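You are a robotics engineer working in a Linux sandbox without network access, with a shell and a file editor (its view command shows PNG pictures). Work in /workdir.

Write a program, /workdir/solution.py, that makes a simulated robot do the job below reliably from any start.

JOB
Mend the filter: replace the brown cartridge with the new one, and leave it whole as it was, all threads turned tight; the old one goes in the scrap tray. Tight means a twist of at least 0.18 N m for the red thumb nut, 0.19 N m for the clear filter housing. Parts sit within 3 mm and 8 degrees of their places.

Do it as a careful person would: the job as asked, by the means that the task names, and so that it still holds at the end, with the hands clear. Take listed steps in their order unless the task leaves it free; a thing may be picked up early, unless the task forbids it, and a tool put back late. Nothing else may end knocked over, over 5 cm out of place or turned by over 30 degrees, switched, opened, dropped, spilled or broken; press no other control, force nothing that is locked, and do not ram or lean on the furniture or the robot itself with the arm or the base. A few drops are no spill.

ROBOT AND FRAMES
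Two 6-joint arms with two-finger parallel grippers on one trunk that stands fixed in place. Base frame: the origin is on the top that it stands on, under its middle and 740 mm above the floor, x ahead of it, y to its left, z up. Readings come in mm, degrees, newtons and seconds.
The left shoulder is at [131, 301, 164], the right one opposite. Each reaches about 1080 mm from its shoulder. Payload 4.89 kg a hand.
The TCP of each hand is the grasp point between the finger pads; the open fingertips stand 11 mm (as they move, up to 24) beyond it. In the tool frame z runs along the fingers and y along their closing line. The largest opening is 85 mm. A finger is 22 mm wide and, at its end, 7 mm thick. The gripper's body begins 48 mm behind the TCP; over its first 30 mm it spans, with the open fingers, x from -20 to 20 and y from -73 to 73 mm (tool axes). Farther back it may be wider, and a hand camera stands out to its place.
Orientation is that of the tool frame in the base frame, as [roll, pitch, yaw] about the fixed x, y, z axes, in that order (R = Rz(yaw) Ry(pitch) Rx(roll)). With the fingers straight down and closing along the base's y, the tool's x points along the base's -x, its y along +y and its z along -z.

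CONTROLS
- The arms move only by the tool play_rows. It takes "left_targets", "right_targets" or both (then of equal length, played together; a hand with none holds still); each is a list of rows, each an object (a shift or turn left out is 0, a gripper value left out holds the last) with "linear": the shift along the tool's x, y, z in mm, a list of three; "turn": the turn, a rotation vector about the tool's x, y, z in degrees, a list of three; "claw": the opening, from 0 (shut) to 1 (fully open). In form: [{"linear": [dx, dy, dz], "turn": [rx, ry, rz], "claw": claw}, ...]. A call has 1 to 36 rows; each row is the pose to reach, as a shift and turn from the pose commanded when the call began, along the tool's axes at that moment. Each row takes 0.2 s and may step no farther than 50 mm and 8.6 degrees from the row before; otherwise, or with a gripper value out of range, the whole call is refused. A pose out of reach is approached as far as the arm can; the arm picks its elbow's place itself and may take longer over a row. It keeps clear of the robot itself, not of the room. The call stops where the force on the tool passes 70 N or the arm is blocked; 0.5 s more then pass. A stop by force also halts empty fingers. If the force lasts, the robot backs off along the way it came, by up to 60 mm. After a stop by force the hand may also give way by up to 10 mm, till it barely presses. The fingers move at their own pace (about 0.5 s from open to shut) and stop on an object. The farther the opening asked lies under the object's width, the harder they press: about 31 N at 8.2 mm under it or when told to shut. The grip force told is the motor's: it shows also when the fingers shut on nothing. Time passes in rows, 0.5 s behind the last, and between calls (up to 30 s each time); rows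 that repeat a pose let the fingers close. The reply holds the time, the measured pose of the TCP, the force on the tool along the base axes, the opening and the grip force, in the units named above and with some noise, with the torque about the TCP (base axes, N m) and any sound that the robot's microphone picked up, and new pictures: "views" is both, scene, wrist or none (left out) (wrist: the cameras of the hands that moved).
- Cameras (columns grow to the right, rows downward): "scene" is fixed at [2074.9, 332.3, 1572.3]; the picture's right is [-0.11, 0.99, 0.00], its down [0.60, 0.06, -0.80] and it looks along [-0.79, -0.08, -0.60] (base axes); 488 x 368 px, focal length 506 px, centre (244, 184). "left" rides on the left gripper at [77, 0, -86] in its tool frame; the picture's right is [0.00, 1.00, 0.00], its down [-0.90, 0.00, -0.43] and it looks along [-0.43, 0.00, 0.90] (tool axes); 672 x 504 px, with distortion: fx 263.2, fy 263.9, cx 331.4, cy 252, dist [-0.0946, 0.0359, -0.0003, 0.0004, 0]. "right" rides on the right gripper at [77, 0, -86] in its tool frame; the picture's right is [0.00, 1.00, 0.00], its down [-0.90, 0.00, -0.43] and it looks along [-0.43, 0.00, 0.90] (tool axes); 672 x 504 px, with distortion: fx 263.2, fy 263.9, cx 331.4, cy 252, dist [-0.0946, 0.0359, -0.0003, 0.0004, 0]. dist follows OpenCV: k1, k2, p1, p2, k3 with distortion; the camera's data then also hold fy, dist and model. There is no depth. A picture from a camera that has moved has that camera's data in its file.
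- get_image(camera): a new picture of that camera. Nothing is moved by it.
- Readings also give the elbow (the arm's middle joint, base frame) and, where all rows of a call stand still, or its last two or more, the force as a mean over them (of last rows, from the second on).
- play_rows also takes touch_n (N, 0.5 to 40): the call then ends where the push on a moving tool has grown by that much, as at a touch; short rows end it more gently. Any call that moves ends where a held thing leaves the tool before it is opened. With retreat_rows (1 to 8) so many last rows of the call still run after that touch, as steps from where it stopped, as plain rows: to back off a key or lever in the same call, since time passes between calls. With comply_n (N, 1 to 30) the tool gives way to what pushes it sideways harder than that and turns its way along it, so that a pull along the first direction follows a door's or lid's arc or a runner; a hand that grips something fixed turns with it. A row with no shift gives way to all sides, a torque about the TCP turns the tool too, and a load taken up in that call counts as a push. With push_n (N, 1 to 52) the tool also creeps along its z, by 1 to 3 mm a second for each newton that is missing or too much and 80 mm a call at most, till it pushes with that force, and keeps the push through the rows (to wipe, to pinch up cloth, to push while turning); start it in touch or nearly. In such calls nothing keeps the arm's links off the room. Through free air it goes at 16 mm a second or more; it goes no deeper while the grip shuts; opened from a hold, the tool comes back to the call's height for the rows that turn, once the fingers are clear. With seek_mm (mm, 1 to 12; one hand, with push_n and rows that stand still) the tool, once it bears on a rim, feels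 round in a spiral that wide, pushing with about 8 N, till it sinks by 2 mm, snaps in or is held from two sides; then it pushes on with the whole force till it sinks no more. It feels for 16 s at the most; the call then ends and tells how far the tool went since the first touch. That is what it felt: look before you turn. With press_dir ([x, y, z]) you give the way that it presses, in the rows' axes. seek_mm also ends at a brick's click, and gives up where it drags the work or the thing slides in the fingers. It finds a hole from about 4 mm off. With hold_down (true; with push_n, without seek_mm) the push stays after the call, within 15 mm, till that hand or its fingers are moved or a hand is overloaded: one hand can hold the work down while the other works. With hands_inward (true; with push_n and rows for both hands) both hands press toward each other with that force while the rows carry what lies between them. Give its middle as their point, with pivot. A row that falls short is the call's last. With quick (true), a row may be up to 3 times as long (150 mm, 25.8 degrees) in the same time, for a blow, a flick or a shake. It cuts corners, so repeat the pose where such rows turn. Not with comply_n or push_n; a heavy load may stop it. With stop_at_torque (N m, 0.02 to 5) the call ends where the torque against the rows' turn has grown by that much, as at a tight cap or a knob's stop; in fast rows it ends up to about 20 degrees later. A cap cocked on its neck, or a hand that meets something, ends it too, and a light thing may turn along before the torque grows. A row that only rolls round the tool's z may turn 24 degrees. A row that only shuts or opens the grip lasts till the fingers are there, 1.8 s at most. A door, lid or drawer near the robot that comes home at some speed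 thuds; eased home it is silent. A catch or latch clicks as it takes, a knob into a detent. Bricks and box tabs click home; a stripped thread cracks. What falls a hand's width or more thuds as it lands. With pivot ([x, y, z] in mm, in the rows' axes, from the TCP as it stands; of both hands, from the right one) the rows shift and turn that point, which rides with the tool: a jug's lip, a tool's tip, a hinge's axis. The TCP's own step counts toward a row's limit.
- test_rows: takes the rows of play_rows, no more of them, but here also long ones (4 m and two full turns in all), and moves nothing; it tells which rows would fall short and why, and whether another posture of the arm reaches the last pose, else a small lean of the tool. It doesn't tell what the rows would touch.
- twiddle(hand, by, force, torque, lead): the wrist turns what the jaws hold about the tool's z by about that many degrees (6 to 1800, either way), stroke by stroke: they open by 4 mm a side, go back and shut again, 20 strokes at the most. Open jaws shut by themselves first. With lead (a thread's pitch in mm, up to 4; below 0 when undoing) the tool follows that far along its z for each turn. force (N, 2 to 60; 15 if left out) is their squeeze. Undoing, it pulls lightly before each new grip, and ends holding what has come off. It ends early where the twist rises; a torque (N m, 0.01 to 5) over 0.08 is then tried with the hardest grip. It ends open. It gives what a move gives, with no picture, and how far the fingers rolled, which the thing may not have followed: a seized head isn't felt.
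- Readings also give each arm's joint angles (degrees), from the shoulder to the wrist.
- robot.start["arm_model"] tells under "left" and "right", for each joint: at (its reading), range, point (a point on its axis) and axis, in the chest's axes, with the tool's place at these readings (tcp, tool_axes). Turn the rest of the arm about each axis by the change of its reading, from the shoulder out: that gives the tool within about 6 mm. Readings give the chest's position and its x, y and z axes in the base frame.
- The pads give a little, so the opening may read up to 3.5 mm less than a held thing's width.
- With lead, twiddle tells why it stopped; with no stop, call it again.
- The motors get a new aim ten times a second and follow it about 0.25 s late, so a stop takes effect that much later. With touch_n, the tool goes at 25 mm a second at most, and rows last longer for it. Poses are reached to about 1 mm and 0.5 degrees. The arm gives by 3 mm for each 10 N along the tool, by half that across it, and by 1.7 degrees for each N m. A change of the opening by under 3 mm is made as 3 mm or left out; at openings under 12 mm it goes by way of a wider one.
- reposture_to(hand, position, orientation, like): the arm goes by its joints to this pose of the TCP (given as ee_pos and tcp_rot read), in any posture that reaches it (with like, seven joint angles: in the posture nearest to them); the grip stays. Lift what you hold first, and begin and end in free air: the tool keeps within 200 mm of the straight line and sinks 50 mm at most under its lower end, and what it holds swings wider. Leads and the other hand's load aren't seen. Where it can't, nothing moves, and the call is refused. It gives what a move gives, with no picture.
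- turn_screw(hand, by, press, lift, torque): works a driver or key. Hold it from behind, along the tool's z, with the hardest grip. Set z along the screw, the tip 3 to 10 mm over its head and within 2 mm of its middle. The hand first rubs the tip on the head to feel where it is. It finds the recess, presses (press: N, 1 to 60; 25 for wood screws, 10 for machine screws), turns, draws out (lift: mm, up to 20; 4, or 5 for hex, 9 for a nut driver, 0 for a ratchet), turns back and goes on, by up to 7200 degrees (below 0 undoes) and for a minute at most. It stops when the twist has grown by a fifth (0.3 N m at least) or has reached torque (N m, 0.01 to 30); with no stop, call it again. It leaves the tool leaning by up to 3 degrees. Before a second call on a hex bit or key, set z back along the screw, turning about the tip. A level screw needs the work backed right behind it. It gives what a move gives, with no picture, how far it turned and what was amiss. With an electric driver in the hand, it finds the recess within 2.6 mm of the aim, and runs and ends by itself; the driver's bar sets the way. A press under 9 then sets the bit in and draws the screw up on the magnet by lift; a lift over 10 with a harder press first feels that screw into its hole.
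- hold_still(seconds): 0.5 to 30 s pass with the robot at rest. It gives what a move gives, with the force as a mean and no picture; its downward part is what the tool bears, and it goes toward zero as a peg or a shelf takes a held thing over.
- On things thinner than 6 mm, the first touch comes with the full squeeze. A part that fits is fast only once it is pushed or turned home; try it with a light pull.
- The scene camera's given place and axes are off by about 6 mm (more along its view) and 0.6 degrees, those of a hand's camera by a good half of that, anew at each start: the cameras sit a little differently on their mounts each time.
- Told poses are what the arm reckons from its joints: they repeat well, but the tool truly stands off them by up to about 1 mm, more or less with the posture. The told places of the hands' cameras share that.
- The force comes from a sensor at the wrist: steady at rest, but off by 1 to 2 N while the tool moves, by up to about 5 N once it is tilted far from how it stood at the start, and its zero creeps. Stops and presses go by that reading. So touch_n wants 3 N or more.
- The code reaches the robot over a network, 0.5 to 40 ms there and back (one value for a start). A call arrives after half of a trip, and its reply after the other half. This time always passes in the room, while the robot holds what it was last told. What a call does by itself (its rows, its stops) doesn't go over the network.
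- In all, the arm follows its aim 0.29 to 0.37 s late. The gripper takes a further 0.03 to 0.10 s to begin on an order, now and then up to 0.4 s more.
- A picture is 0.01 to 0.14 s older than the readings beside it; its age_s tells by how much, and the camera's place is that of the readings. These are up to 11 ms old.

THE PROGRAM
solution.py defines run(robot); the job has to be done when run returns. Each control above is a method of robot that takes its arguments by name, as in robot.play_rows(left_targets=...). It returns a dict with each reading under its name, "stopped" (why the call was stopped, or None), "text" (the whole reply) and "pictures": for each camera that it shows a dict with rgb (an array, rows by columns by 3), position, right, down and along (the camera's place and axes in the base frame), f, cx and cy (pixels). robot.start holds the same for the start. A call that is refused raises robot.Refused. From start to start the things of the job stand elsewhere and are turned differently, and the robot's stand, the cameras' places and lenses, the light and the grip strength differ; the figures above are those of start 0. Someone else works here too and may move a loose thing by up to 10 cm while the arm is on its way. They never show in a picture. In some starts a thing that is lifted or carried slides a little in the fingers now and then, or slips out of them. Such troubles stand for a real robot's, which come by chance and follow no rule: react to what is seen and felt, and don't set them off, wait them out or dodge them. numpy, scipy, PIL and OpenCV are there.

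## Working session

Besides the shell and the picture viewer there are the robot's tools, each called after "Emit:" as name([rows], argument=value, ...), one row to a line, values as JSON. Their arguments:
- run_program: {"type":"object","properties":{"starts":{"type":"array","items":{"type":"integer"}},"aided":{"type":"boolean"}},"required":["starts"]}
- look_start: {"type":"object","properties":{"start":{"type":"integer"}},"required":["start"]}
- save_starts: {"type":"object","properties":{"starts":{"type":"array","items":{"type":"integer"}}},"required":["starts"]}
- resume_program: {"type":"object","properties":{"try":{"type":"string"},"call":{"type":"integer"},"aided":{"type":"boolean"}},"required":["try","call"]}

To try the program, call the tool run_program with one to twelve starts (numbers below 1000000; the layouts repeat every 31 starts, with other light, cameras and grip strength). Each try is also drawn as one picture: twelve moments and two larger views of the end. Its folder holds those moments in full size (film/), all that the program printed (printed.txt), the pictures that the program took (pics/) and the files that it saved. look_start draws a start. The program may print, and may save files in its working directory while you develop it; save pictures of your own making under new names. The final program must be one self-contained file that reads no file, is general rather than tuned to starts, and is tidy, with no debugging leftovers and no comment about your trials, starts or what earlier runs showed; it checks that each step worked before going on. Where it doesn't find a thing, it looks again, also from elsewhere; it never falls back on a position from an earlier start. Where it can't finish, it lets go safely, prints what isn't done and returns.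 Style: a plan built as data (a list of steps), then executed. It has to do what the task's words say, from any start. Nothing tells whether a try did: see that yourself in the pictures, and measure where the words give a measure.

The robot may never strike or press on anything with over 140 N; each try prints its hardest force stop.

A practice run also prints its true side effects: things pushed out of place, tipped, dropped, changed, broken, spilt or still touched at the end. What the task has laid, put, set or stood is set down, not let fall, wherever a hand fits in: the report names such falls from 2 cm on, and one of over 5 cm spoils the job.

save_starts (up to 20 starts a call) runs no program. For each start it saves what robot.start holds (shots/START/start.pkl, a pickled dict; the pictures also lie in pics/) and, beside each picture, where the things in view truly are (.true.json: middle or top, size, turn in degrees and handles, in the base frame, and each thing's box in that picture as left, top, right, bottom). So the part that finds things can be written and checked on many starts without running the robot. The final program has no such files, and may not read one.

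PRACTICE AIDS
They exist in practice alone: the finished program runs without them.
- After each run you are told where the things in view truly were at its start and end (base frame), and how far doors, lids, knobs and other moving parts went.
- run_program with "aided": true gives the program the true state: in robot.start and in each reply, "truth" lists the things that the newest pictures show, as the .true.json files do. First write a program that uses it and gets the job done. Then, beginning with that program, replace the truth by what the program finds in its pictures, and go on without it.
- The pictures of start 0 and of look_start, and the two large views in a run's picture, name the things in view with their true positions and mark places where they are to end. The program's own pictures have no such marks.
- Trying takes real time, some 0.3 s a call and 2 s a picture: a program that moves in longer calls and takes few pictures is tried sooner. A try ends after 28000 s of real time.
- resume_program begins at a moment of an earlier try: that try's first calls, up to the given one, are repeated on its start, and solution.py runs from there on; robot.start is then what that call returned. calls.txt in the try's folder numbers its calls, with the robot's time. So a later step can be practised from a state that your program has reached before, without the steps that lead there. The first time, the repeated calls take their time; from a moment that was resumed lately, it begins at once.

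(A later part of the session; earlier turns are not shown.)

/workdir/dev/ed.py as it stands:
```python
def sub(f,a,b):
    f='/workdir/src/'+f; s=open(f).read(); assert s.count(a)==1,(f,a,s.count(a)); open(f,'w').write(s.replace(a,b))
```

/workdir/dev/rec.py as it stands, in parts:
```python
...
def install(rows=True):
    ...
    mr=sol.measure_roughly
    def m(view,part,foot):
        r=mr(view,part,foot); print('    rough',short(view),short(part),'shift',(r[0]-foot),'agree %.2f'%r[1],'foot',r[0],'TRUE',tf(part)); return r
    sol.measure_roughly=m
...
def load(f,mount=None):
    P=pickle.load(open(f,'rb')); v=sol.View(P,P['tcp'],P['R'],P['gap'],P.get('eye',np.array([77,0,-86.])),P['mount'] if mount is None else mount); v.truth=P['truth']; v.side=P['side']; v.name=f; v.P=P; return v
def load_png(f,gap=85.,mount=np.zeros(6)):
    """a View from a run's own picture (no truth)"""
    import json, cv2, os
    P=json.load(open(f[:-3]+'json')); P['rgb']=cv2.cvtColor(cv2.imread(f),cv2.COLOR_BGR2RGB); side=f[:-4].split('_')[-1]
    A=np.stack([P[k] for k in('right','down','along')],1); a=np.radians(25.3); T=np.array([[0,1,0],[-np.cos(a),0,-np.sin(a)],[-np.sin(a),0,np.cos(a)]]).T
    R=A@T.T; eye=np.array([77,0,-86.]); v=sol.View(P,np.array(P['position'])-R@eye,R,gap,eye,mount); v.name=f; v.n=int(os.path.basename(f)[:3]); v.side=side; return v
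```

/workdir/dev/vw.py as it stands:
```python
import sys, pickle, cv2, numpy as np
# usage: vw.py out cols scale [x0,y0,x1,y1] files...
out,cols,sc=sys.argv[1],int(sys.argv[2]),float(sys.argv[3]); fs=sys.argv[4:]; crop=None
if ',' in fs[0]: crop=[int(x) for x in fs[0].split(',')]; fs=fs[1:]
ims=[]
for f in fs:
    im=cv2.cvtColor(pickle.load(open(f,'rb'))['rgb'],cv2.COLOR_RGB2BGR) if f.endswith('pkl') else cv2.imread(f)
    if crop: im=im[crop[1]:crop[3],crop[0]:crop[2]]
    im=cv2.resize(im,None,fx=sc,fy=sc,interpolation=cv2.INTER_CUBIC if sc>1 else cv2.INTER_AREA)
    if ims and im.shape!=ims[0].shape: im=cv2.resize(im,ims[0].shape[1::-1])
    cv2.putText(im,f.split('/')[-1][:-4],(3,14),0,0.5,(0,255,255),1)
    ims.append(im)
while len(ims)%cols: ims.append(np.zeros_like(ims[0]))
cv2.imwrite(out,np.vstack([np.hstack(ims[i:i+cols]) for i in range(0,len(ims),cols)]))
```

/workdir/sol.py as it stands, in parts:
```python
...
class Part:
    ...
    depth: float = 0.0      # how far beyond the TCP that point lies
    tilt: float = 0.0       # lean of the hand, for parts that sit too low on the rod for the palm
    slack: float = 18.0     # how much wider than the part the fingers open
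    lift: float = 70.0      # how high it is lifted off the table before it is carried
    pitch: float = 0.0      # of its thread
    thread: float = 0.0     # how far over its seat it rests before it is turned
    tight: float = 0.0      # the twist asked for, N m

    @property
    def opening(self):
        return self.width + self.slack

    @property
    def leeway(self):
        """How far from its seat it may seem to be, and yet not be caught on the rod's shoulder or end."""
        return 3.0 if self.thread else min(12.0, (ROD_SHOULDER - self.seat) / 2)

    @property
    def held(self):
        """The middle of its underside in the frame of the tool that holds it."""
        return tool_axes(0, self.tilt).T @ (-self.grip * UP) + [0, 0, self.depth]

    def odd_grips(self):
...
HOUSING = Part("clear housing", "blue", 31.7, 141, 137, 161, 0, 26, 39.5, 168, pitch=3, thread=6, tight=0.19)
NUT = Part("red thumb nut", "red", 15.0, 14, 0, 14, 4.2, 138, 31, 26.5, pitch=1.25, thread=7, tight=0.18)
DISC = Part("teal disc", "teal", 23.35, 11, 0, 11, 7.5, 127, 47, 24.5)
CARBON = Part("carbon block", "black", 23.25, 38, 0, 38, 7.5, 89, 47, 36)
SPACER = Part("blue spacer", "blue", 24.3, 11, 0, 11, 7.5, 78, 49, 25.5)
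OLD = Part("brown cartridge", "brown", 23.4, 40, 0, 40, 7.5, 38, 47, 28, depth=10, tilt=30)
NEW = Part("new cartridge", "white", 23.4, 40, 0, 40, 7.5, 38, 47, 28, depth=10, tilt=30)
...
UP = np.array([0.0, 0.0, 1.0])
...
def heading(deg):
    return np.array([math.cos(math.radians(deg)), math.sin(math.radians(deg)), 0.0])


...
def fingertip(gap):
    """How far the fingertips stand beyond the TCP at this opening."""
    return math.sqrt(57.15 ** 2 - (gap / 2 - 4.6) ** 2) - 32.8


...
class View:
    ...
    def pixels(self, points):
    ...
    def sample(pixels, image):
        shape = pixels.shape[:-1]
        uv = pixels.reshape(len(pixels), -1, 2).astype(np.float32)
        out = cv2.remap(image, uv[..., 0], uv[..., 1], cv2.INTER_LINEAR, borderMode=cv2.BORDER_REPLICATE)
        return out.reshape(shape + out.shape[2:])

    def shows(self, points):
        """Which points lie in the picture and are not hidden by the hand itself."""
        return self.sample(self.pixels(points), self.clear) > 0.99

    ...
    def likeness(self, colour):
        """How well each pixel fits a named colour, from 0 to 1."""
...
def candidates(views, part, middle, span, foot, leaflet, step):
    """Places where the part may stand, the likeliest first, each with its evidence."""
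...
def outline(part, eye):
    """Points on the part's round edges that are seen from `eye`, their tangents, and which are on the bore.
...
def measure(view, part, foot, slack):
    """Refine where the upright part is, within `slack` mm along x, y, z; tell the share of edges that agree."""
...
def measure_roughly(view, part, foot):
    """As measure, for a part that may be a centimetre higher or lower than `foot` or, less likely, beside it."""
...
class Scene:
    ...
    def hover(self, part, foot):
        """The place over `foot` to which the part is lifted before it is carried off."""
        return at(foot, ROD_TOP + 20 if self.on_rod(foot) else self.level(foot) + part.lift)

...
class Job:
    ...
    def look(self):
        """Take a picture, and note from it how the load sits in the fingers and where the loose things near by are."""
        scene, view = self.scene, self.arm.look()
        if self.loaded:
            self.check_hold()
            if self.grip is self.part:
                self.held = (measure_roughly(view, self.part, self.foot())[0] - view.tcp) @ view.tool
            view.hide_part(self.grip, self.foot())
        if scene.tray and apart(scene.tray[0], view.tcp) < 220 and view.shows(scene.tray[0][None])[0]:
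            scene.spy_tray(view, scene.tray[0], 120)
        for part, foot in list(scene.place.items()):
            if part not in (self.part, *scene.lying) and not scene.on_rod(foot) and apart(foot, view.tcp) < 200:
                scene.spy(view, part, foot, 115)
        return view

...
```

```bash
cd /workdir; export OMP_NUM_THREADS=1; sed -n '/^def find_leaflet/,$p' src/b2_find.py | sed -n '35,400p'
```

```text
def evidence(view, part, grid, leaflet):
    """For each point of a level grid, how well the picture shows the part's face centred there (up to 1)."""
    step, pixels = grid[0, 1, 0] - grid[0, 0, 0], view.pixels(grid)
    seen = view.sample(pixels, view.clear) > 0.99
    if leaflet:
        seen &= ~leaflet.hides(view.eye, grid)
    image = view.sample(pixels, view.colour)
    x, y = np.moveaxis(level_grid((0, 0), part.radius + 12, step, 0)[..., :2], -1, 0)
    r, double = np.hypot(x, y), 2 * np.arctan2(y, x)
    mean = lambda values, weights, turn=1: cv2.filter2D((values * seen).astype(np.float32), -1,
                                                        (weights * turn / weights.sum()).astype(np.float32))
    cos, sin = edge_field(image)

    def ring(radius):
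        band = np.exp(-0.5 * ((r - radius) / (0.6 * step)) ** 2)
        return np.maximum(mean(cos, band, np.cos(double)) + mean(sin, band, np.sin(double)), 0)

    face = (r > part.bore + 2) & (r < part.radius - 2)
    fits = view.sample(pixels, view.likeness(part.colour))
    score = mean(fits, face) ** 2 * ring(part.radius)
    if part.colour == "white":
        grey = image.mean(2)
        dark = 1 - mean(grey, r < part.bore - 2) / (mean(grey, face) + 1)
        return np.sqrt(score) * ring(part.bore - 0.5) * np.clip(dark / 0.3, 0, 1)
    if part.colour == "black":
        return np.sqrt(score * ring(part.bore))
    return score * (1 - mean(fits, (r > part.radius + 6) & (r < part.radius + 12)))


def candidates(views, part, middle, span, foot, leaflet, step):
    """Places where the part may stand, the likeliest first, each with its evidence."""
    grid = level_grid(middle, span + part.radius + 12, step, foot + part.face)
    reach = np.ones((3, 3), np.uint8) if len(views) == 1 else np.ones((5, 5), np.uint8)
    total = sum(np.maximum(cv2.dilate(e, reach) * 0.9 + e * 0.1 - 0.15, 0)
                for e in (evidence(v, part, grid, leaflet) for v in views))
    distance = lambda xy: np.hypot(grid[..., 0] - xy[0], grid[..., 1] - xy[1])
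    total[distance(middle) > span] = 0
    found = []
    while total.max() > 0.1 and len(found) < 4:
        best = np.unravel_index(total.argmax(), total.shape)
        found.append((at(grid[best], foot), float(total[best])))
        total[distance(grid[best]) < 30] = 0
    return found


def side_evidence(view, part, middles, yaw, edges, fits):
    """For each of `middles`, how well the picture's edges and colours show the part on its side, top toward `yaw`."""
    axis, eye = heading(yaw), view.eye - middles
    toward, half, score = unit(eye - np.outer(eye @ axis, axis)), part.height / 2, np.zeros(len(middles))

    def skin(chosen, z, radius, degrees, side=1):
        near, around = toward[chosen, None], np.radians(degrees)[..., None]
        return (middles[chosen, None] + np.reshape(z, (-1, 1)) * axis
                + radius * (np.cos(around) * near * side + np.sin(around) * np.cross(axis, near)))

    colour = view.sample(view.pixels(skin(slice(None), half - 10, part.width / 2, [-45, 0, 45])), fits).mean(1)
    chosen = colour > 0.5
    if chosen.any():
        flanks = [skin(chosen, np.linspace(0.12, 0.88, 7) * part.face - half, part.radius, a) for a in (-90, 90)]
        ends = [skin(chosen, z, radius, np.linspace(-60, 60, 7), np.sign(z * (z - eye[chosen] @ axis))[:, None, None])
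                for z, radius in ((-half, part.radius), (half, part.width / 2))]
        pixels = view.pixels(np.stack(flanks + ends, 1))
        x, y = np.moveaxis(unit(np.gradient(pixels, axis=2)), -1, 0)
        sides = (view.sample(pixels, edges) * np.stack([y * y - x * x, -2 * x * y], -1)).sum(-1).mean(-1)
        score[chosen] = (sides.mean(1) + sides.min(1)) / 2
    return score


def fallen(view, part, middles):
    """Where among `middles` the part may lie on its side, the likeliest first: (evidence, middle, yaw)."""
    fits, found = view.likeness(part.colour) * view.clear, []
    edges = np.stack(edge_field(view.colour), -1) * view.clear[..., None]
    blurred, step = 1.4 * cv2.GaussianBlur(edges, (0, 0), 1.5), 10 if part.bore else 4
    yaws = np.arange(0, 180 if part.bore else 360, step)
    scores = np.array([side_evidence(view, part, middles, yaw, blurred, fits) for yaw in yaws])
    while scores.max() > 0.2 and len(found) < 6:
        turn, spot = np.unravel_index(scores.argmax(), scores.shape)
        near = level_grid(middles[spot], 4, 1, middles[spot, 2]).reshape(-1, 3)
        tries = [(side_evidence(view, part, near, yaw, edges, fits), yaw)
                 for yaw in yaws[turn] + step * np.linspace(-1, 1, 9)]
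        score, yaw = max(tries, key=lambda t: t[0].max())
        found.append((score.max(), near[score.argmax()], yaw))
        scores[np.ix_(np.abs(wrap(yaws - yaw)) < 30, np.linalg.norm(middles - middles[spot], axis=1) < 15)] = 0
    return sorted(found, key=lambda f: -f[0])


def outline(part, eye):
    """Points on the part's round edges that are seen from `eye`, their tangents, and which are on the bore.

    All is in the part's own frame.
    """
    out = np.array([heading(a) for a in range(0, 360, 4)])
    facing = out @ eye > part.radius
    points = out * part.radius + np.where(facing, part.wall, part.face)[:, None] * UP
    if part.bore:
        rim = out[facing & (part.face > 20)]
        points = np.r_[points, np.r_[rim * part.radius, out[::3] * part.bore] + part.face * UP]
        out = np.r_[out, rim, out[::3]]
    else:
        knob = out * (part.width / 2 - 0.5) + part.height * UP
        passing = lambda p, z: np.hypot(*(p + (eye - p) * (z - p[:, 2:]) / (eye[2] - p[:, 2:]))[:, :2].T)
        free = np.r_[passing(points, part.height) > part.width / 2 + 3, passing(knob, part.face) > part.radius + 2]
        points, out = np.r_[points, knob][free], np.r_[out, out][free]
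    return points, np.cross(UP, out), np.hypot(points[:, 0], points[:, 1]) < part.radius / 2


def trace(view, part, foot, reach):
    """Look for the part's edges up to `reach` mm beside where they are expected.

    Gives a function that tells by how many mm a part at some place, its bore wider by some mm, misses them.
    """
    points, tangents, inner = outline(part, view.eye - foot)
    pixels = view.pixels(foot + points)
    along = unit(view.pixels(foot + points + tangents) - pixels)
    normals = np.c_[along[:, 1], -along[:, 0]]
    scale = np.linalg.norm(view.eye - foot - part.face * UP) / view.lens[0, 0]
    offsets = np.linspace(-1, 1, 61) * (reach / scale + 3)
    line = pixels[:, None] + offsets[:, None] * normals[:, None]
    profile = sum(view.sample(line + k * along[:, None], view.colour) for k in (-1, 0, 1)) / 3
    step = offsets[1] - offsets[0]
    slope = np.linalg.norm(gaussian_filter1d(profile, 0.4 / step, axis=1, order=1, mode="nearest"), axis=2) / step
    contrast = 100 * slope / (gaussian_filter1d(profile.mean(2), 2 / step, axis=1, mode="nearest") + 12)
    peak = np.arange(len(line)), np.argmax(contrast * np.exp(-0.5 * (offsets / (reach / scale)) ** 2), 1)
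    strength, beside = contrast[peak], offsets[peak[1]]
    for _ in range(3):
        ridge = np.maximum(slope - 0.5 * slope[peak][:, None], 0) * (np.abs(offsets - beside[:, None]) < 1.8)
        beside = (ridge @ offsets) / (ridge.sum(1) + 1e-9)
    edges = pixels + beside[:, None] * normals
    free = view.sample(edges + 2 * normals, view.clear) * view.sample(edges - 2 * normals, view.clear) > 0.99
    keep = free & (strength > 3) & (strength > 0.3 * contrast.max(1))
    weight = np.minimum(strength / 15, 1) * scale
    widen = np.cross(tangents, UP) * inner[:, None]

    def misses(place, wider):
        return (((view.pixels(place + points + wider * widen) - edges) * normals).sum(1) * weight)[keep]
    return misses


def measure(view, part, foot, slack):
    """Refine where the upright part is, within `slack` mm along x, y, z; tell the share of edges that agree."""
    shift = np.zeros(4)
    place = lambda p: foot + p[:3] * slack
    for reach in (4.0, 2.0, 1.2, 1.2):
        misses = trace(view, part, place(shift), reach)
        shift = least_squares(lambda p: np.r_[misses(place(p), p[3]), 0.8 * p], shift, loss="cauchy",
                              f_scale=reach / 4, bounds=([-1, -1, -1, -5], [1, 1, 1, 5])).x
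    agree = np.abs(misses(place(shift), shift[3])) < 0.6
    return place(shift), agree.sum() / len(outline(part, view.eye - foot)[0])


def measure_roughly(view, part, foot):
    """As measure, for a part that may be a centimetre higher or lower than `foot` or, less likely, beside it."""
    best = measure(view, part, foot, (1.5, 1.5, 4))
    tries = [(z * UP, (1.5, 1.5, 4)) for z in (-5, 5, -10)] + [(6 * heading(a), (6, 6, 3)) for a in (0, 90, 180, 270)]
    for shift, slack in tries:
        other = measure(view, part, foot + shift, slack)
        best = other if other[1] > best[1] + 0.1 else best
    return best


def colour_fit(view, part, foot):
    """How well what the picture shows of the part's face fits its colour, from 0 to 1."""
    points = np.array([foot + part.face * UP + 0.8 * part.radius * heading(a) for a in range(0, 360, 10)])
    shown = view.shows(points)
    return (view.sample(view.pixels(points), view.likeness(part.colour)) * shown).sum() / max(shown.sum(), 1)


def calibrate(sightings, axis):
    """From pictures (view, part) of parts that are screwed on: the filter's axis, the camera's mount, the mean miss."""
    fit, scale = np.r_[axis[:2], np.zeros(6)], np.array([3, 3, 3, 0.006, 0.006, 0.006])
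    places = []
    for view, part in sightings:
        found = candidates([view], part, axis, 25, part.seat, None, 1.0) or [(at(axis, part.seat), 0)]
        places.append(measure(view, part, found[0][0], (8, 8, 6))[0])
    for _ in range(3):
        traces = [trace(view, part, place, 1.5) for (view, part), place in zip(sightings, places)]

        def misses(p):
            for view, _ in sightings:
                view.remount(p[2:] * scale)
            return np.concatenate([t(at(p, part.seat), 0) for t, (_, part) in zip(traces, sightings)] + [1.5 * p[2:]])
        fit = least_squares(misses, fit, loss="soft_l1", f_scale=0.25).x
        miss = np.abs(misses(fit)).mean()
        places = [at(fit, part.seat) for _, part in sightings]
    return at(fit, 0), fit[2:] * scale, miss


def find_turn(views, axis):
    """How the filter's base is turned: by its straight edges, and the blue inlet on its back."""
    grid = level_grid(axis, 110, 1.5, PLATE[2])
    fields = []
    for view in views:
        pixels = view.pixels(grid)
        fields.append(np.stack(edge_field(view.sample(pixels, view.colour)), -1) * view.shows(grid)[..., None])
    field, blue = sum(fields), [v.likeness("blue") for v in views]
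    share = np.linspace(-0.85, 0.85, 30)
    sides = [np.c_[share * PLATE[0], np.full(30, s * PLATE[1]), 0 * share] for s in (-1, 1)]
    ends = [np.c_[np.full(30, s * PLATE[0]), share * PLATE[1], 0 * share] for s in (-1, 1)]

    def straightness(yaw):
        def along(edge):
            beside = [(edge * k) @ flat_axes(yaw).T + at(axis, 0) for k in np.linspace(0.9, 1.1, 11)]
            return View.sample((np.array(beside) - grid[0, 0])[..., :2] / 1.5, field).mean(1) @ heading(2 * yaw)[:2]
        return sum((-along(e)).max() for e in sides) + sum(along(e).max() for e in ends)

    def inlet(yaw):
        points = at(axis, 0) + level_grid(INLET, 8, 2, INLET[2]) @ flat_axes(yaw).T
        return sum((v.sample(v.pixels(points), b) * v.shows(points)).mean() for v, b in zip(views, blue))

    yaw = max(range(0, 180, 2), key=straightness)
    return max((yaw, yaw + 180), key=inlet)


def find_tray(views, middle, span, leaflet):
    """The red tray's middle and turn, or None. Where it stands, both the table's level and its rim's look red."""
    step = 3.0 if span < 200 else 5.0
    grid = level_grid(middle, span + 110, step, 3)
    red, seen = 0, 0
    for view in views:
        levels, fits = (grid, grid + (TRAY[2] - 5) * UP), view.likeness("red")
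        shown = view.shows(levels[0]) & view.shows(levels[1])
        if leaflet:
            shown &= ~leaflet.hides(view.eye, grid)
        red, seen = red + np.minimum(*(view.sample(view.pixels(g), fits) for g in levels)) * shown, seen + shown
    red = np.minimum(red / np.maximum(0.7 * seen, 0.7), 1).astype(np.float32)
    seen = np.minimum(seen, 1).astype(np.float32)
    far = np.hypot(grid[..., 0] - middle[0], grid[..., 1] - middle[1])
    best = (0.12 if span < 200 else 0.22, None)
    for yaw in range(0, 180, 5):
        x, y = np.moveaxis(np.abs(level_grid((0, 0), 125, step, 0) @ flat_axes(yaw))[..., :2], -1, 0)
        beyond = np.maximum(x - TRAY[0], y - TRAY[1])
        inside, around = (beyond < 0).astype(np.float32), ((beyond > 0) & (beyond < 25)).astype(np.float32)
        score = (cv2.filter2D(1.5 * red - 0.5 * seen, -1, inside) - cv2.filter2D(red, -1, around)) / inside.sum()
        score = np.where(far > span, 0, score - 0.02 * far / span)
        if score.max() > best[0]:
            best = score.max(), (at(grid.reshape(-1, 3)[score.argmax()], 0), yaw)
    return best[1]
```

```bash
cd /workdir; export OMP_NUM_THREADS=1; cat > /tmp/t2.py <<'EOF'
import sys,glob,pickle; sys.path[:0]=['/workdir','/workdir/dev']
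import rec
from sol import *
np.set_printoptions(precision=1,suppress=True,linewidth=200)
for n in (281,283,286,292,295,298,314,320):
    v=rec.load_png(f'runs/029_start318/pics/{n}_left.png',47)
    foot=v.tcp+v.tool@OLD.held
    r=measure_roughly(v,OLD,foot); print(n,'rough',r[0]-foot,round(r[1],2))
    res=[]
    for z in range(5,-36,-5):
        for f,s in candidates([v],OLD,foot,30,foot[2]+z,None,1.0)[:1]:
            m=measure(v,OLD,f,(4,4,4)); res.append((round(s,2),z,m[0]-foot,round(m[1],2)))
    for x in sorted(res,key=lambda x:-x[0])[:3]: print('     ',x)
EOF
python3 /tmp/t2.py; cat /tmp/ps_1.txt
```

```text
281 rough [  1.2   1.5 -14. ] 0.52
      (0.23, -20, array([  1.3,   2.1, -16.2]), np.float64(0.51))
      (0.19, -15, array([  1.3,   2.1, -16.1]), np.float64(0.51))
      (0.19, -30, array([  1.5,   2. , -26. ]), np.float64(0.48))
283 rough [  1.5  -1.2 -14. ] 0.53
      (0.21, -20, array([  2.3,  -1.2, -16.3]), np.float64(0.54))
      (0.2, -30, array([  2.8,  -1.1, -26. ]), np.float64(0.46))
      (0.19, -25, array([  2.2,  -1.1, -21. ]), np.float64(0.48))
286 rough [  1.4  -1.  -14. ] 0.47
      (0.19, -20, array([  2.2,  -1. , -16.2]), np.float64(0.48))
      (0.18, -15, array([  2.2,  -1. , -16.1]), np.float64(0.48))
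      (0.18, -30, array([  2.7,  -1.1, -26. ]), np.float64(0.52))
292 rough [ -0.9  -1.3 -14. ] 0.32
      (0.25, -20, array([ -0.8,  -2.1, -16.5]), np.float64(0.49))
      (0.22, -15, array([ -0.8,  -2.1, -16.4]), np.float64(0.49))
      (0.21, -25, array([ -1. ,  -2.1, -21. ]), np.float64(0.48))
295 rough [ -1.1  -1.5 -14. ] 0.57
      (0.23, -20, array([ -1. ,  -1.8, -17.6]), np.float64(0.51))
      (0.23, -30, array([ -1.2,  -1.6, -26. ]), np.float64(0.39))
      (0.21, -35, array([ -1.3,  -1.4, -31. ]), np.float64(0.39))
298 rough [ -1.2  -1.3 -14. ] 0.52
      (0.28, -20, array([ -1.3,  -1.4, -16. ]), np.float64(0.58))
      (0.23, -15, array([ -1.3,  -1.4, -15.8]), np.float64(0.58))
      (0.23, -30, array([ -1.3,  -1.1, -26. ]), np.float64(0.44))
314 rough [-1.3  1.3  0.2] 0.4
320 rough [-1.5  1.5 -4. ] 0.24
      (0.15, -35, array([  4.6,   2. , -39. ]), np.float64(0.45))
0 right [-45. -12.] idle swing 37->90 stroke [160. 340.  36.] looks 7  rooms [43. 54. 44. 64. 39. 37. 47. 53. 21.] 26s
1 right [-29. -22.] idle swing -37->60 stroke [190. 370.  36.] looks 7  rooms [22. 40. 36. 64. 54. 38. 46. 42. 23.] 22s
2 right [-23. -21.] idle swing -6->60 stroke [160. 340.  36.] looks 7  rooms [28. 30. 43. 64. 37. 31. 47. 44. 22.] 16s
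3 right [-374.  -12.] idle swing -0->60 stroke [160. 340.  36.] looks 7  rooms [43. 54. 42. 64. 43. 51. 42. 42. 22.] 20s
```

```bash
cd /workdir; export OMP_NUM_THREADS=1; cat > /tmp/t3.py <<'EOF'
import sys,glob,pickle; sys.path[:0]=['/workdir','/workdir/dev']
import rec
from sol import *
np.set_printoptions(precision=1,suppress=True,linewidth=200)
ims=[]
for n in (281,292,298,314):
    v=rec.load_png(f'runs/029_start318/pics/{n}_left.png',47)
    foot=v.tcp+v.tool@OLD.held
    im=cv2.resize(cv2.cvtColor(v.rgb,cv2.COLOR_RGB2BGR),None,fx=3,fy=3,interpolation=cv2.INTER_CUBIC)
    im=cv2.convertScaleAbs(im,alpha=1.5)
    for z,c in ((0,(0,255,0)),(-16,(255,255,0)),(-25,(255,0,255))):
        f,a=measure(v,OLD,foot+z*UP,(4,4,0.01)); print(n,z,f-foot,round(a,2))
        for p in v.pixels(f+outline(OLD,v.eye-f)[0]): cv2.circle(im,(int(p[0]*3+1),int(p[1]*3+1)),1,c,-1)
    ims.append(im[700:1200,750:1250])
cv2.imwrite('/tmp/a.png',np.vstack([np.hstack(ims[:2]),np.hstack(ims[2:])]))
EOF
python3 /tmp/t3.py
```

```text
281 0 [ 0.5 -1.4  0. ] 0.32
281 -16 [  1.3   2.  -16. ] 0.51
281 -25 [  1.5   2.1 -25. ] 0.54
292 0 [-0.8 -2.8  0. ] 0.32
292 -16 [ -0.8  -2.1 -16. ] 0.48
292 -25 [ -0.9  -2.  -25. ] 0.42
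298 0 [-0.8 -2.  -0. ] 0.25
298 -16 [ -1.3  -1.4 -16. ] 0.58
298 -25 [ -1.4  -1.1 -25. ] 0.44
314 0 [-1.3  1.3  0. ] 0.4
314 -16 [ -0.5   0.9 -16. ] 0.34
314 -25 [ -0.5   1.1 -25. ] 0.42
```

View /tmp/a.png

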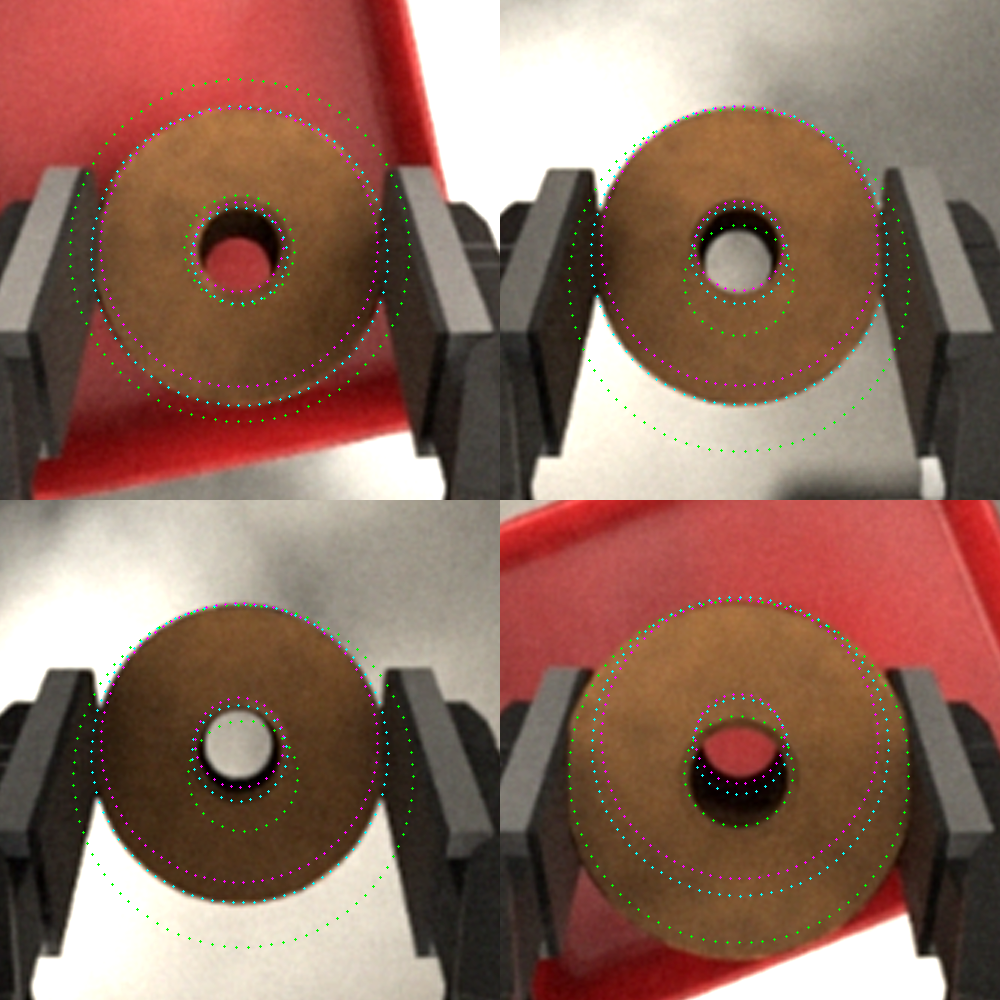

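```bash
cd /workdir; for d in runs/*; do n=$(ls $d/v*.pkl 2>/dev/null | wc -l); [ $n -gt 0 ] && echo -n "$(basename $d):$n "; done; echo; ls dev; cat /tmp/ps_1.txt | tail -n +5; df -h /workdir | tail -1
```

```text
015_start62:18 015_start63:12 015_start66:18 015_start67:12 015_start70:18 015_start73:12 015_start77:12 015_start80:18 015_start81:18 015_start86:18 015_start88:18 015_start90:18 016_start3:26 018_start0:45 018_start1:37 018_start11:19 018_start13:39 018_start19:31 018_start2:37 018_start24:27 018_start3:37 018_start4:37 018_start7:31 020_start101:54 020_start102:53 020_start103:92 020_start105:68 020_start107:53 020_start108:96 020_start111:53 020_start113:53 020_start98:53 020_start99:66 022_start248:91 022_start249:65 022_start251:62 022_start252:36 022_start253:99 022_start257:90 022_start259:67 022_start264:44 022_start269:86 022_start277:36 024_start252:62 024_start264:66 024_start277:60 026_start303:12 027_start22:5 028_start301:55 028_start303:56 028_start308:53 
__pycache__
build.py
cachepts.py
ed.py
evcol.py
evheld.py
evlie.py
evlie2.py
evnew.py
evrod.py
evspy.py
grid.py
leafs.json
leafs.py
lib.py
lspics.py
m.sh
m0.png
m1.png
m2.png
m3.png
mock.py
mont.py
nudged.py
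oracle.py
ov.py
ovp.py
plansim.py
plansim2.py
pts.pkl
rec.py
stub.py
stub_leaf.py
stub_topple.py
sum.py
top.py
topple.py
vw.py
y.png
z.png
z2.png
z3.png
4 left [-15. -26.] idle swing 19->-120 stroke [ 40. 220.  36.] looks 7  rooms [53. 54. 45. 64. 41. 38. 57. 39. 18.] 15s
5 right [-50. -40.] idle swing -31->60 stroke [170. 350.  36.] looks 7  rooms [16. 52. 12. 64. 42. 31. 41. 44. 23.] 48s
6 right [-14. -13.] idle swing 10->120 stroke [100. 280.  36.] looks 7  rooms [40. 46. 68. 64. 37. 49. 37. 39. 22.] 20s
/dev/vda        252G  6.3G   75G   8% /
```

```bash
cd /workdir; export OMP_NUM_THREADS=1; cat dev/evheld.py; cat > dev/evslide.py <<'EOF'
"""held parts: pretend that the part was expected dz higher than it is; compare search variants"""
import sys,glob,pickle; sys.path[:0]=['/workdir','/workdir/dev']
import rec, sol
from sol import *
np.set_printoptions(precision=1,suppress=True,linewidth=200)
P={p.name:p for p in (HOUSING,NUT,DISC,CARBON,SPACER,OLD,NEW)}
rows=[]
for f in sorted(glob.glob('runs/02[0248]*/v*.pkl')):
    D=pickle.load(open(f,'rb'))
    if not D.get('load') or D.get('held') is None: continue
    part=P[D['load']]
    if np.linalg.norm(D['held']-part.held)>1e-6 or abs(D['gap']-part.width)>3.5: continue
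    rows.append((f,part))
print(len(rows)); 
import random; random.seed(1); random.shuffle(rows)
cnt={}; out=[]
for f,part in rows:
    if cnt.get(part.name,0)>=12: continue
    cnt[part.name]=cnt.get(part.name,0)+1
    v=rec.load(f); foot=v.tcp+v.tool@part.held; true,a=measure_roughly(v,part,foot)
    # agreement when starting at wrong depths
    res=[measure(v,part,true+z*UP,(2.5,2.5,3)) for z in (25,20,15,10,0,-10,-15,-20,-25)]
    def ring(p,k):
        pts=np.array([p+part.face*UP+k*heading(a) for a in range(0,360,10)]); sh=v.shows(pts)
        return (v.sample(v.pixels(pts),v.likeness(part.colour))*sh).sum()/max(sh.sum(),1)
    out.append((part.name,f,true-foot,[r[1] for r in res],[ring(r[0],part.radius-1.2)-ring(r[0],part.radius+1.5) for r in res]))
for o in sorted(out,key=lambda o:o[0]): print(o[0][:9].ljust(9),o[2],' '.join('%2d'%(100*a) for a in o[3]),'|',' '.join('%3d'%(100*a) for a in o[4]))
EOF
timeout 560 python3 dev/evslide.py
```

```text
"""held / on-rod measure on recorded views"""
import sys,re,glob,pickle; sys.path[:0]=['/workdir','/workdir/dev']
import rec, sol
from sol import *
PART={'housing':HOUSING,'nut':NUT,'disc':DISC,'block':CARBON,'spacer':SPACER,'brown':OLD,'new':NEW}
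def cases(pattern):
    for log in sorted(glob.glob(pattern+'/log.txt')):
        L=open(log).read().splitlines(); d=log[:-7]; axis=None
        for i,l in enumerate(L):
            m=re.match(r'\s+calibrate .*-> \(\[\s*(\S+)\s+(\S+)\s',l)
            if m: axis=np.array([float(m[1]),float(m[2]),0])
            m=re.match(r'\s+rough v(\d+) (\w+) ',l)
            if m:
                f=d+'v%03d.pkl'%int(m[1]); kind='rod' if L[i+1].strip().startswith('rise_on_rod') else 'held'
                yield kind,f,PART[m[2]],axis
def truth(v,part):
    t=[t for t in v.truth if t['name']==rec.NAMES[part.name]]
    return t and (np.subtract(t[0]['centre'],[0,0,part.height/2]),t[0]['tilt'])
if __name__=='__main__':
    out=[]
    for kind,f,part,axis in cases('runs/020_*'):
        if kind!='held': continue
        v=rec.load(f); t=truth(v,part)
        if not t or abs(v.P['told'][4]-part.tilt)>1: continue
        nominal=v.tcp+v.tool@part.held
        if np.linalg.norm(nominal-t[0])>12: continue
        r=[(nominal,0),measure_roughly(v,part,nominal)]
        flat=flat_axes(v.P['told'][3])
        out.append((part.name,f,[np.r_[(a-t[0])@flat,b] for a,b in r],t[1],t[0][2]))
    pickle.dump(out,open('/tmp/evheld.pkl','wb'))
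    for p in PART.values():
        E=np.array([o[2] for o in out if o[0]==p.name]); print(p.name,len(E))
        for k,n in enumerate(("nominal","rough")): print('   ',n.ljust(9),'mean',E[:,k,:3].mean(0),'sd',E[:,k,:3].std(0),'max',np.abs(E[:,k,:3]).max(0),'agree %.2f min %.2f'%(E[:,k,3].mean(),E[:,k,3].min()))
272
blue spac [0.1 0.6 0.8] 14 17 22 29 67 26 13 25 21 |  -7   2   0  -8  44  13  31   7   7
blue spac [-0.3 -0.2 -0.5] 18 18 21 30 74 34 25 35 38 | -14  -8  -7  -7  28   4  38  10  10
blue spac [ 0.1 -0.2 -1. ] 37 22 34 40 66 36 52 55 47 |   1  -6  -8  -6  56   7  49  11   9
blue spac [ 0.2  0.1 -0.5]  7 24 20 27 70 30 16 23 20 |  17  -2   0  -4  52   7  39   6  -4
blue spac [ 0.4  0.6 -1.3]  4 16 17 40 65 39 21 30 30 | -29   0   4   2  56   4  23   5   0
blue spac [-0.4  0.6 -0.8] 14 17 18 43 55 34 20 27 20 |  -9 -30   3  10  55  11  21   6   2
blue spac [ 0.  -0.  -0.4]  9 21 26 40 57 34 26 25 30 |   0 -28   0   8  49  13  36   5   8
blue spac [-0.2 -0.2 -0.2] 30 19 27 28 79 28 25 24 25 |  -4 -13 -15   0  22  12  38  11   5
blue spac [ 0.2  0.  -0.4]  8 20 21 31 66 37 26 35 33 | -30   2   4  -2  51   7  14   6   6
blue spac [ 0.7 -0.  -0.2]  5 17 27 31 66 29 25 21 25 |   2  -2  -4  -6  58   7  26   9   8
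blue spac [ 0.6 -0.6 -1.1] 15 23 24 35 57 36 25 22 25 | -33   0   0  -2  54  14  24   5   7
blue spac [ 0.1  0.1 -1.1] 20 19 22 35 54 34 30 25 27 | -25   0   0   3  56  10  12  12   8
brown car [-0.6 -0.1 -0.4] 26 27 31 35 50 38 46 47 47 |  93  86  89  72 100  73  64  64  53
brown car [0.1 0.9 0.5] 20 21 25 35 49 43 38 35 36 |  94  98  68  71 100  73  53  51  49
brown car [-0.2 -0.  -3.6] 20 25 16 16 41 41 34 35 32 |  92   0   0  34 100  73  72  56  47
brown car [ 0.6 -0.3 -0.4] 26 29 30 36 51 23 41 40 46 |  91  98   0  73 100  67  68  55  47
brown car [-0.2 -0.2  0.5] 27 28 27 20 52 24 41 50 52 |  85  93   0   1 100  74  73  54  52
brown car [-0.3  0.4  0.4] 19 22 25 15 50 41 34 36 39 |  99  99 100   1 100  73  73  60  49
brown car [-0.1  0.1 -0.9] 18 22 25 33 47 40 44 43 35 |  88  99 100 100 100  68  63  63  52
brown car [-0.2 -0.2 -0.4] 25 27 23 18 40 41 45 45 44 |  90  99   0  33 100  73  68  68  63
brown car [-0.2  0.2 -0.2] 17 20 24 22 48 38 33 29 31 |  99  89  69  26 100  68  64  52  47
brown car [-0.4  0.1  0.5] 19 19 19 36 45 35 40 41 37 |  88  98   0  99 100 100  68  69  56
brown car [ 0.1 -0.3  0.2] 24 22 25 30 46 44 39 40 38 |  96  95  99  76 100  68  68  62  52
brown car [-0.2  0.6  0.4] 20 24 24 16 50 30 37 35 36 |  97  98   0   1 100  89  68  68  64
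carbon bl [ 1.  -0.1 -2.5] 17 16 19 32 57 35 26 23 23 |   0   0  -1   0   1   0   0   0   1
carbon bl [-0.  -0.6 -2.2] 25 25 26 38 56 37 39 38 37 |   0   0   0  -2   0   0   0   4  35
carbon bl [ 0.2 -0.1 -0.3] 10 15 13 34 54 33 16 22 29 |   0   0   0  -2   0   0   0   0   0
carbon bl [-0.2  0.7 -3.1] 15 12 11 40 55 37 17 21 24 |   0   0   0 -20   2   0   0   5  24
carbon bl [ 0.4 -0.6 -2.3]  7 12 12 38 56 38 26 23 23 |   0   0   0  -9  19   0   0   1  13
carbon bl [ 0.3 -0.  -3. ] 14 18 19 40 57 33 29 26 25 |   0   0   0   0   0   0   7   4  16
carbon bl [ 1.4 -0.3 -3.3] 23 32 30 39 56 43 44 45 35 |   0   0   0   0   4   0   3   4  18
carbon bl [-0.  -0.2 -2.9]  7  8 12 40 52 36 18 18 22 |   0   0   0   0   0   0   9   8  18
carbon bl [ 0.1 -0.  -3. ] 17 19 21 30 57 23 29 26 17 |   0   0   0   2   5   0   0   0   0
carbon bl [ 1.1 -0.1  0.1] 19 26 32 21 54 38 53 50 42 |   0   0   0  -7  30   0   0   4  22
carbon bl [-0.3  0.2 -2.2] 18 27 26 41 51 39 38 39 36 |   0   0   0   7  23   0   0   2   8
carbon bl [-0.2  0.6 -1. ] 10 15 14 36 50 39 12 22 21 |   0   0   0   0  30   0   0   9  34
clear hou [ 0.5 -0.1 -0.3] 13 15 17 27 51 56 52 54 45 |  -8  -8  31  49  57  12  15  15  13
clear hou [0.8 0.5 0.4] 16 24 24 25 47 28 21 29 27 |  -3  20  14  52  52  48  20  19  21
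clear hou [ 0.   0.2 -0.4] 15 17 20 32 37 32 20 25 34 | -11  24  25  44  40  36  18  16   8
clear hou [ 0.  -0.5 -0.7] 10 20 24 26 46 25 34 36 32 | -40  28  18  16  59  64  22  22  16
clear hou [-0.1  0.5 -1.2]  7  5 23 29 54 33 36 38 42 |   7  15  17  54  44  24  23  18  19
clear hou [ 0.6  0.5 -0.4] 13 13 21 21 52 32 25 21 23 |   4   7   9  32  44  36  20  15  15
clear hou [-0.4 -0.5 -1.3] 13 17 10 41 46 29 25 52 34 |  -5  20  26  41  35  24  56  16  16
clear hou [ 0.6  0.8 -0.2]  9 19 28 29 48 25 41 46 43 |  14  27  18  81  63   8  15  16  15
clear hou [-0.4  0.1 -1. ] 21 10 24 29 54 27 28 30 31 |  11  12  41  45  38  43  20  18  12
clear hou [ 0.1 -0.3 -0.7]  8 22 25 25 53 31 30 33 48 |  11  22  20  20  51  45  49  24  18
clear hou [ 0.6 -0.  -0.7]  6 22 30 32 48 26 35 37 38 |  13  33  20  79  59  58  13  14   9
clear hou [-0.1 -0.4  0.1]  4 22 26 30 48 27 29 30 35 |   2  33  20  73  64  58  18  18  15
new cartr [-0.3  0.2 -0.7] 18 18 18 27 38 37 27 40 35 |   0   0   0   0 -12   3   1   4   4
new cartr [0.3 0.7 0.2] 20 23 16 29 46 39 32 40 41 |  11   9   0   0   0   0   0   0   0
new cartr [-0.  -0.8  0.1] 20 15 23 25 45 27 24 30 39 |   0   0   0   0   0   0   0   0   0
new cartr [0.2 0.1 1.3] 20 15 16 22 39 30 31 30 35 |   0   0   0   0   0   0   0   0   0
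new cartr [-0.2  0.1  0.8] 21 19 20 24 40 38 35 44 43 |   0   0   0   0   0   0   0   0   0
new cartr [-0.3  0.9 -4. ] 17 18 17 34 38 32 38 35 33 |   0   0   0   0  -1  -1   1   1   0
new cartr [-0.7 -0.1  1. ] 16 16 22 24 46 32 21 25 12 |   0  -9  -7  12  18   0   0   0   0
new cartr [-0.5 -0.1  1.1] 21 22 25 23 52 30 38 36 35 |   0   0   0   0   0   0   0   0   0
new cartr [-0.5  0.9  0.7] 22 22 25 20 50 38 42 35 31 |   0   0   0   0   0   0   0   0   0
new cartr [ 0.1 -0.3  0.3] 18 24 19 27 46 38 40 38 35 |   0   8   0   0   0   0   0   0   0
new cartr [ 0.2 -0.2  0.8] 15 15 21 24 50 25 33 40 35 |   0   0   0   0   0   0   0   0   0
new cartr [-0.1  0.  -0.1] 28 27 23 23 40 31 33 33 35 |  -1   4   4   3   0   0   0   0   0
red thumb [ 0.1 -0.1 -0.1] 35 20 31 25 72 27 21 29 30 | -15  -1   0   3  52  33  18   9  11
red thumb [0.1 0.3 0. ] 24 31 40 48 71 45 40 48 50 | -17 -11  -3   0  49   7  13  14  13
red thumb [ 0.1 -0.1 -0.4] 23 28 36 28 71 32 34 35 30 |  -8  -8  -6   2  51  37  34  23  30
red thumb [-0.1  0.2 -0.3] 40 37 36 35 68 31 20 20 24 |   7 -12  -9  -1  37  13  22  32  11
red thumb [ 1.1  0.4 -0.3] 10 28 29 31 67 21 30 24 29 | -42  -7  -1  -2  12  12  26  48   9
red thumb [-0.1  0.6 -0.6] 17 29 32 35 67 41 47 41 43 | -17 -18 -10   0  41  21  22  27  13
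red thumb [-0.1  0.1  0. ] 12 34 32 30 68 23 27 35 36 | -23  -4  -1  -1  49   1  49   8   4
red thumb [ 0.1  0.  -0.2] 15 30 30 45 71 31 33 29 30 |   0   0   0   0  49  17  23   3   5
red thumb [ 1.2  0.7 -0.6]  5 26 25 32 65 17 20 18 16 | -14 -10 -10  -5   9  36  35  12  10
red thumb [0. 0. 0.] 16 33 30 35 69 35 34 34 44 | -56   0  -4   0  47  20  47  49  13
red thumb [-0.4 -0.6 -0.1] 17 26 40 33 72 33 35 38 41 | -24 -13  -9  -5  50  49  45  28  24
red thumb [-0.1 -0.4 -0.7] 11 42 45 34 70 32 30 38 40 | -16 -13 -13   2  41  19  12  14  14
teal disc [ 0.6 -0.2 -0.5]  9 18 29 30 66 26 24 29 31 |  -4   0   2  -3  49   3  16   6   8
teal disc [-0.   0.5  0.6] 17 30 30 30 45 34 42 33 33 |  -9 -25 -24   0  39   0   5   8   8
teal disc [ 0.3 -0.4 -0.4]  8 25 28 30 55 31 25 29 32 | -30 -13  -4  -6  44   0   6   6  -5
teal disc [-0.1 -0.4  0.3] 18 26 33 30 61 24 41 46 45 |  13  -2   5  -3  52   6  10   7   6
teal disc [-0.3  0.4 -0.1] 14 19 28 34 60 31 22 30 23 |   0  -4   0  -1  56   0  49  10   0
teal disc [ 0.  -0.  -1.1] 15 27 30 42 57 35 25 30 28 | -21   0   4   1  47   2  11  10   9
teal disc [-0.   0.5 -0.5] 16 35 25 35 65 39 42 51 42 |  13   0  -2  -6  50   5  45   9  -1
teal disc [-0.1 -0.  -0.9] 12 26 25 27 60 38 24 25 22 | -35   2   4   4  46   4   7   9   9
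teal disc [-0.   0.2 -1. ] 21 30 25 37 57 38 34 45 50 |   0 -19   5  -8  47   4  24   4   4
teal disc [ 0.4 -0.1 -0.7] 15 25 25 40 57 35 30 32 30 | -18  -4  -4   6  50   3  11   9   7
teal disc [ 1.3 -0.2 -0.9] 24 30 34 36 65 32 43 41 42 |  19   4  -4  -8  52   6   9   8   6
teal disc [-0.  -1.2 -0.9] 15 32 31 32 58 28 27 41 41 |  14  -4   5   2  54   2  38   9   9
```

```bash
cd /workdir; R=runs/029_start320/pics; ls $R | sed -n 36,44p | tr '\n' ' '; python3 dev/vw.py /tmp/a.png 3 0.65 $R/291_*.png $R/295_*.png $R/298_*.png
```

```text
043_left.png 045_left.json 045_left.png 048_left.json 048_left.png 050_left.json 050_left.png 053_left.json 053_left.png 
```

View /tmp/a.png

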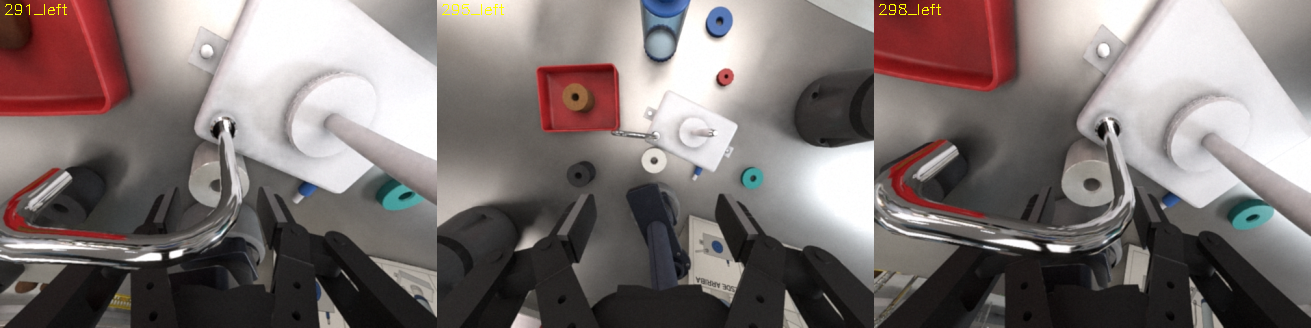

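```bash
cd /workdir; export OMP_NUM_THREADS=1; cat > /tmp/e.py <<'EOF'
import sys; sys.path.insert(0,'dev')
from ed import sub
sub('src/b2_find.py','''def measure_roughly(view, part, foot):
    """As measure, for a part that may be a centimetre higher or lower than `foot` or, less likely, beside it."""
    best = measure(view, part, foot, (1.5, 1.5, 4))
    tries = [(z * UP, (1.5, 1.5, 4)) for z in (-5, 5, -10)] + [(6 * heading(a), (6, 6, 3)) for a in (0, 90, 180, 270)]
    for shift, slack in tries:''','''def measure_roughly(view, part, foot, lower=10.0):
    """As measure, for a part that may be a centimetre higher than `foot`, so much lower or, less likely, beside it."""
    best = measure(view, part, foot, (1.5, 1.5, 4))
    tries = [(z * UP, (1.5, 1.5, 4)) for z in (5, *-np.arange(5, lower + 1, 5))]
    for shift, slack in tries + [(6 * heading(a), (6, 6, 3)) for a in (0, 90, 180, 270)]:''')
sub('src/0_head.py','''    @property
    def held(self):''','''    @property
    def overlap(self):
        """How far it can slide down between the pads before it leaves them."""
        return self.height - self.grip + fingertip(self.width) - self.depth

    @property
    def held(self):''')
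sub('src/f_job.py','''                self.held = (measure_roughly(view, self.part, self.foot())[0] - view.tcp) @ view.tool
''','''                foot, _ = measure_roughly(view, self.part, view.tcp + view.tool @ self.part.held, self.part.overlap)
                self.held = (foot - view.tcp) @ view.tool
''')
sub('src/e_scene.py','ROD_TOP + 20 if','ROD_TOP + 30 if')
sub('dev/rec.py','''    def m(view,part,foot):
        r=mr(view,part,foot);''','''    def m(view,part,foot,*a):
        r=mr(view,part,foot,*a);''')
EOF
python3 /tmp/e.py; python3 dev/build.py; awk 'length>120' sol.py; grep -n "measure_roughly" dev/*.py | grep -v "^dev/ev"; cat /tmp/ps_1.txt | tail -n +8
```

```text
dev/rec.py:76:    mr=sol.measure_roughly
dev/rec.py:79:    sol.measure_roughly=m
7 left [-11. -19.] idle swing -44->-120 stroke [  0. 180.  36.] looks 6  rooms [49. 54. 45. 64. 45. 31. 49. 42. 23.] 28s
8 right [-39. -37.] idle swing 13->90 stroke [100. 280.  36.] looks 7  rooms [38. 52.  6. 43. 37. 35. 45. 35. 23.] 32s
9 right [-444.  -10.] idle swing 9->60 stroke [160. 340.  36.] looks 7  rooms [57. 54. 43. 64. 38. 43. 44. 53. 22.] 27s
10 left [-44. -50.] idle swing -19->-150 stroke [  0. 180.  36.] looks 7  rooms [54. 54.  3. 64. 43. 44. 44. 37. 23.] 31s
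11 right [-23. -16.] idle swing 39->120 stroke [110. 290.  36.] looks 7  rooms [47. 44. 46. 37. 44. 40. 44. 40. 18.] 31s
12 right [-133.  -30.] idle swing -40->60 stroke [170. 350.  36.] looks 7  rooms [16. 52. 26. 64. 36. 35. 50. 44. 22.] 65s
13 right [-12. -12.] idle swing 2->60 stroke [160. 340.  36.] looks 7  rooms [35. 49. 39. 64. 42. 35. 46. 44. 22.] 25s
14 right [-1524.   -26.] idle swing 18->120 stroke [160. 340.  36.] looks 7  rooms [35. 49. 16. 64. 41. 41. 64. 35. 22.] 12s
15 left [ -25. -349.] idle swing -4->-60 stroke [ 40. 220.  36.] looks 7  rooms [19. 44. 32. 64. 39. 34. 30. 44. 22.] 28s
16 left [-22. -23.] idle swing -24->-120 stroke [310. 490.  24.] looks 7  rooms [42. 36. 34. 64. 44. 38. 42. 39. 23.] 19s
17 right [-14. -12.] idle swing 26->120 stroke [100. 280.  36.] looks 7  rooms [48. 54. 45. 64. 42. 32. 35. 36. 23.] 20sTraceback (most recent call last):
  File "/tmp/e.py", line 3, in <module>
    sub('src/b2_find.py','''def measure_roughly(view, part, foot):
    ~~~^^^^^^^^^^^^^^^^^^^^^^^^^^^^^^^^^^^^^^^^^^^^^^^^^^^^^^^^^^^
        """As measure, for a part that may be a centimetre higher or lower than `foot` or, less likely, beside it."""
        ^^^^^^^^^^^^^^^^^^^^^^^^^^^^^^^^^^^^^^^^^^^^^^^^^^^^^^^^^^^^^^^^^^^^^^^^^^^^^^^^^^^^^^^^^^^^^^^^^^^^^^^^^^^^^
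    ...<5 lines>...
        tries = [(z * UP, (1.5, 1.5, 4)) for z in (5, *-np.arange(5, lower + 1, 5))]
        ^^^^^^^^^^^^^^^^^^^^^^^^^^^^^^^^^^^^^^^^^^^^^^^^^^^^^^^^^^^^^^^^^^^^^^^^^^^^
        for shift, slack in tries + [(6 * heading(a), (6, 6, 3)) for a in (0, 90, 180, 270)]:''')
        ^^^^^^^^^^^^^^^^^^^^^^^^^^^^^^^^^^^^^^^^^^^^^^^^^^^^^^^^^^^^^^^^^^^^^^^^^^^^^^^^^^^^^^^^^
  File "/workdir/dev/ed.py", line 2, in sub
    f='/workdir/src/'+f; s=open(f).read(); assert s.count(a)==1,(f,a,s.count(a)); open(f,'w').write(s.replace(a,b))
                           ~~~~^^^
FileNotFoundError: [Errno 2] No such file or directory: '/workdir/src/src/b2_find.py'
```

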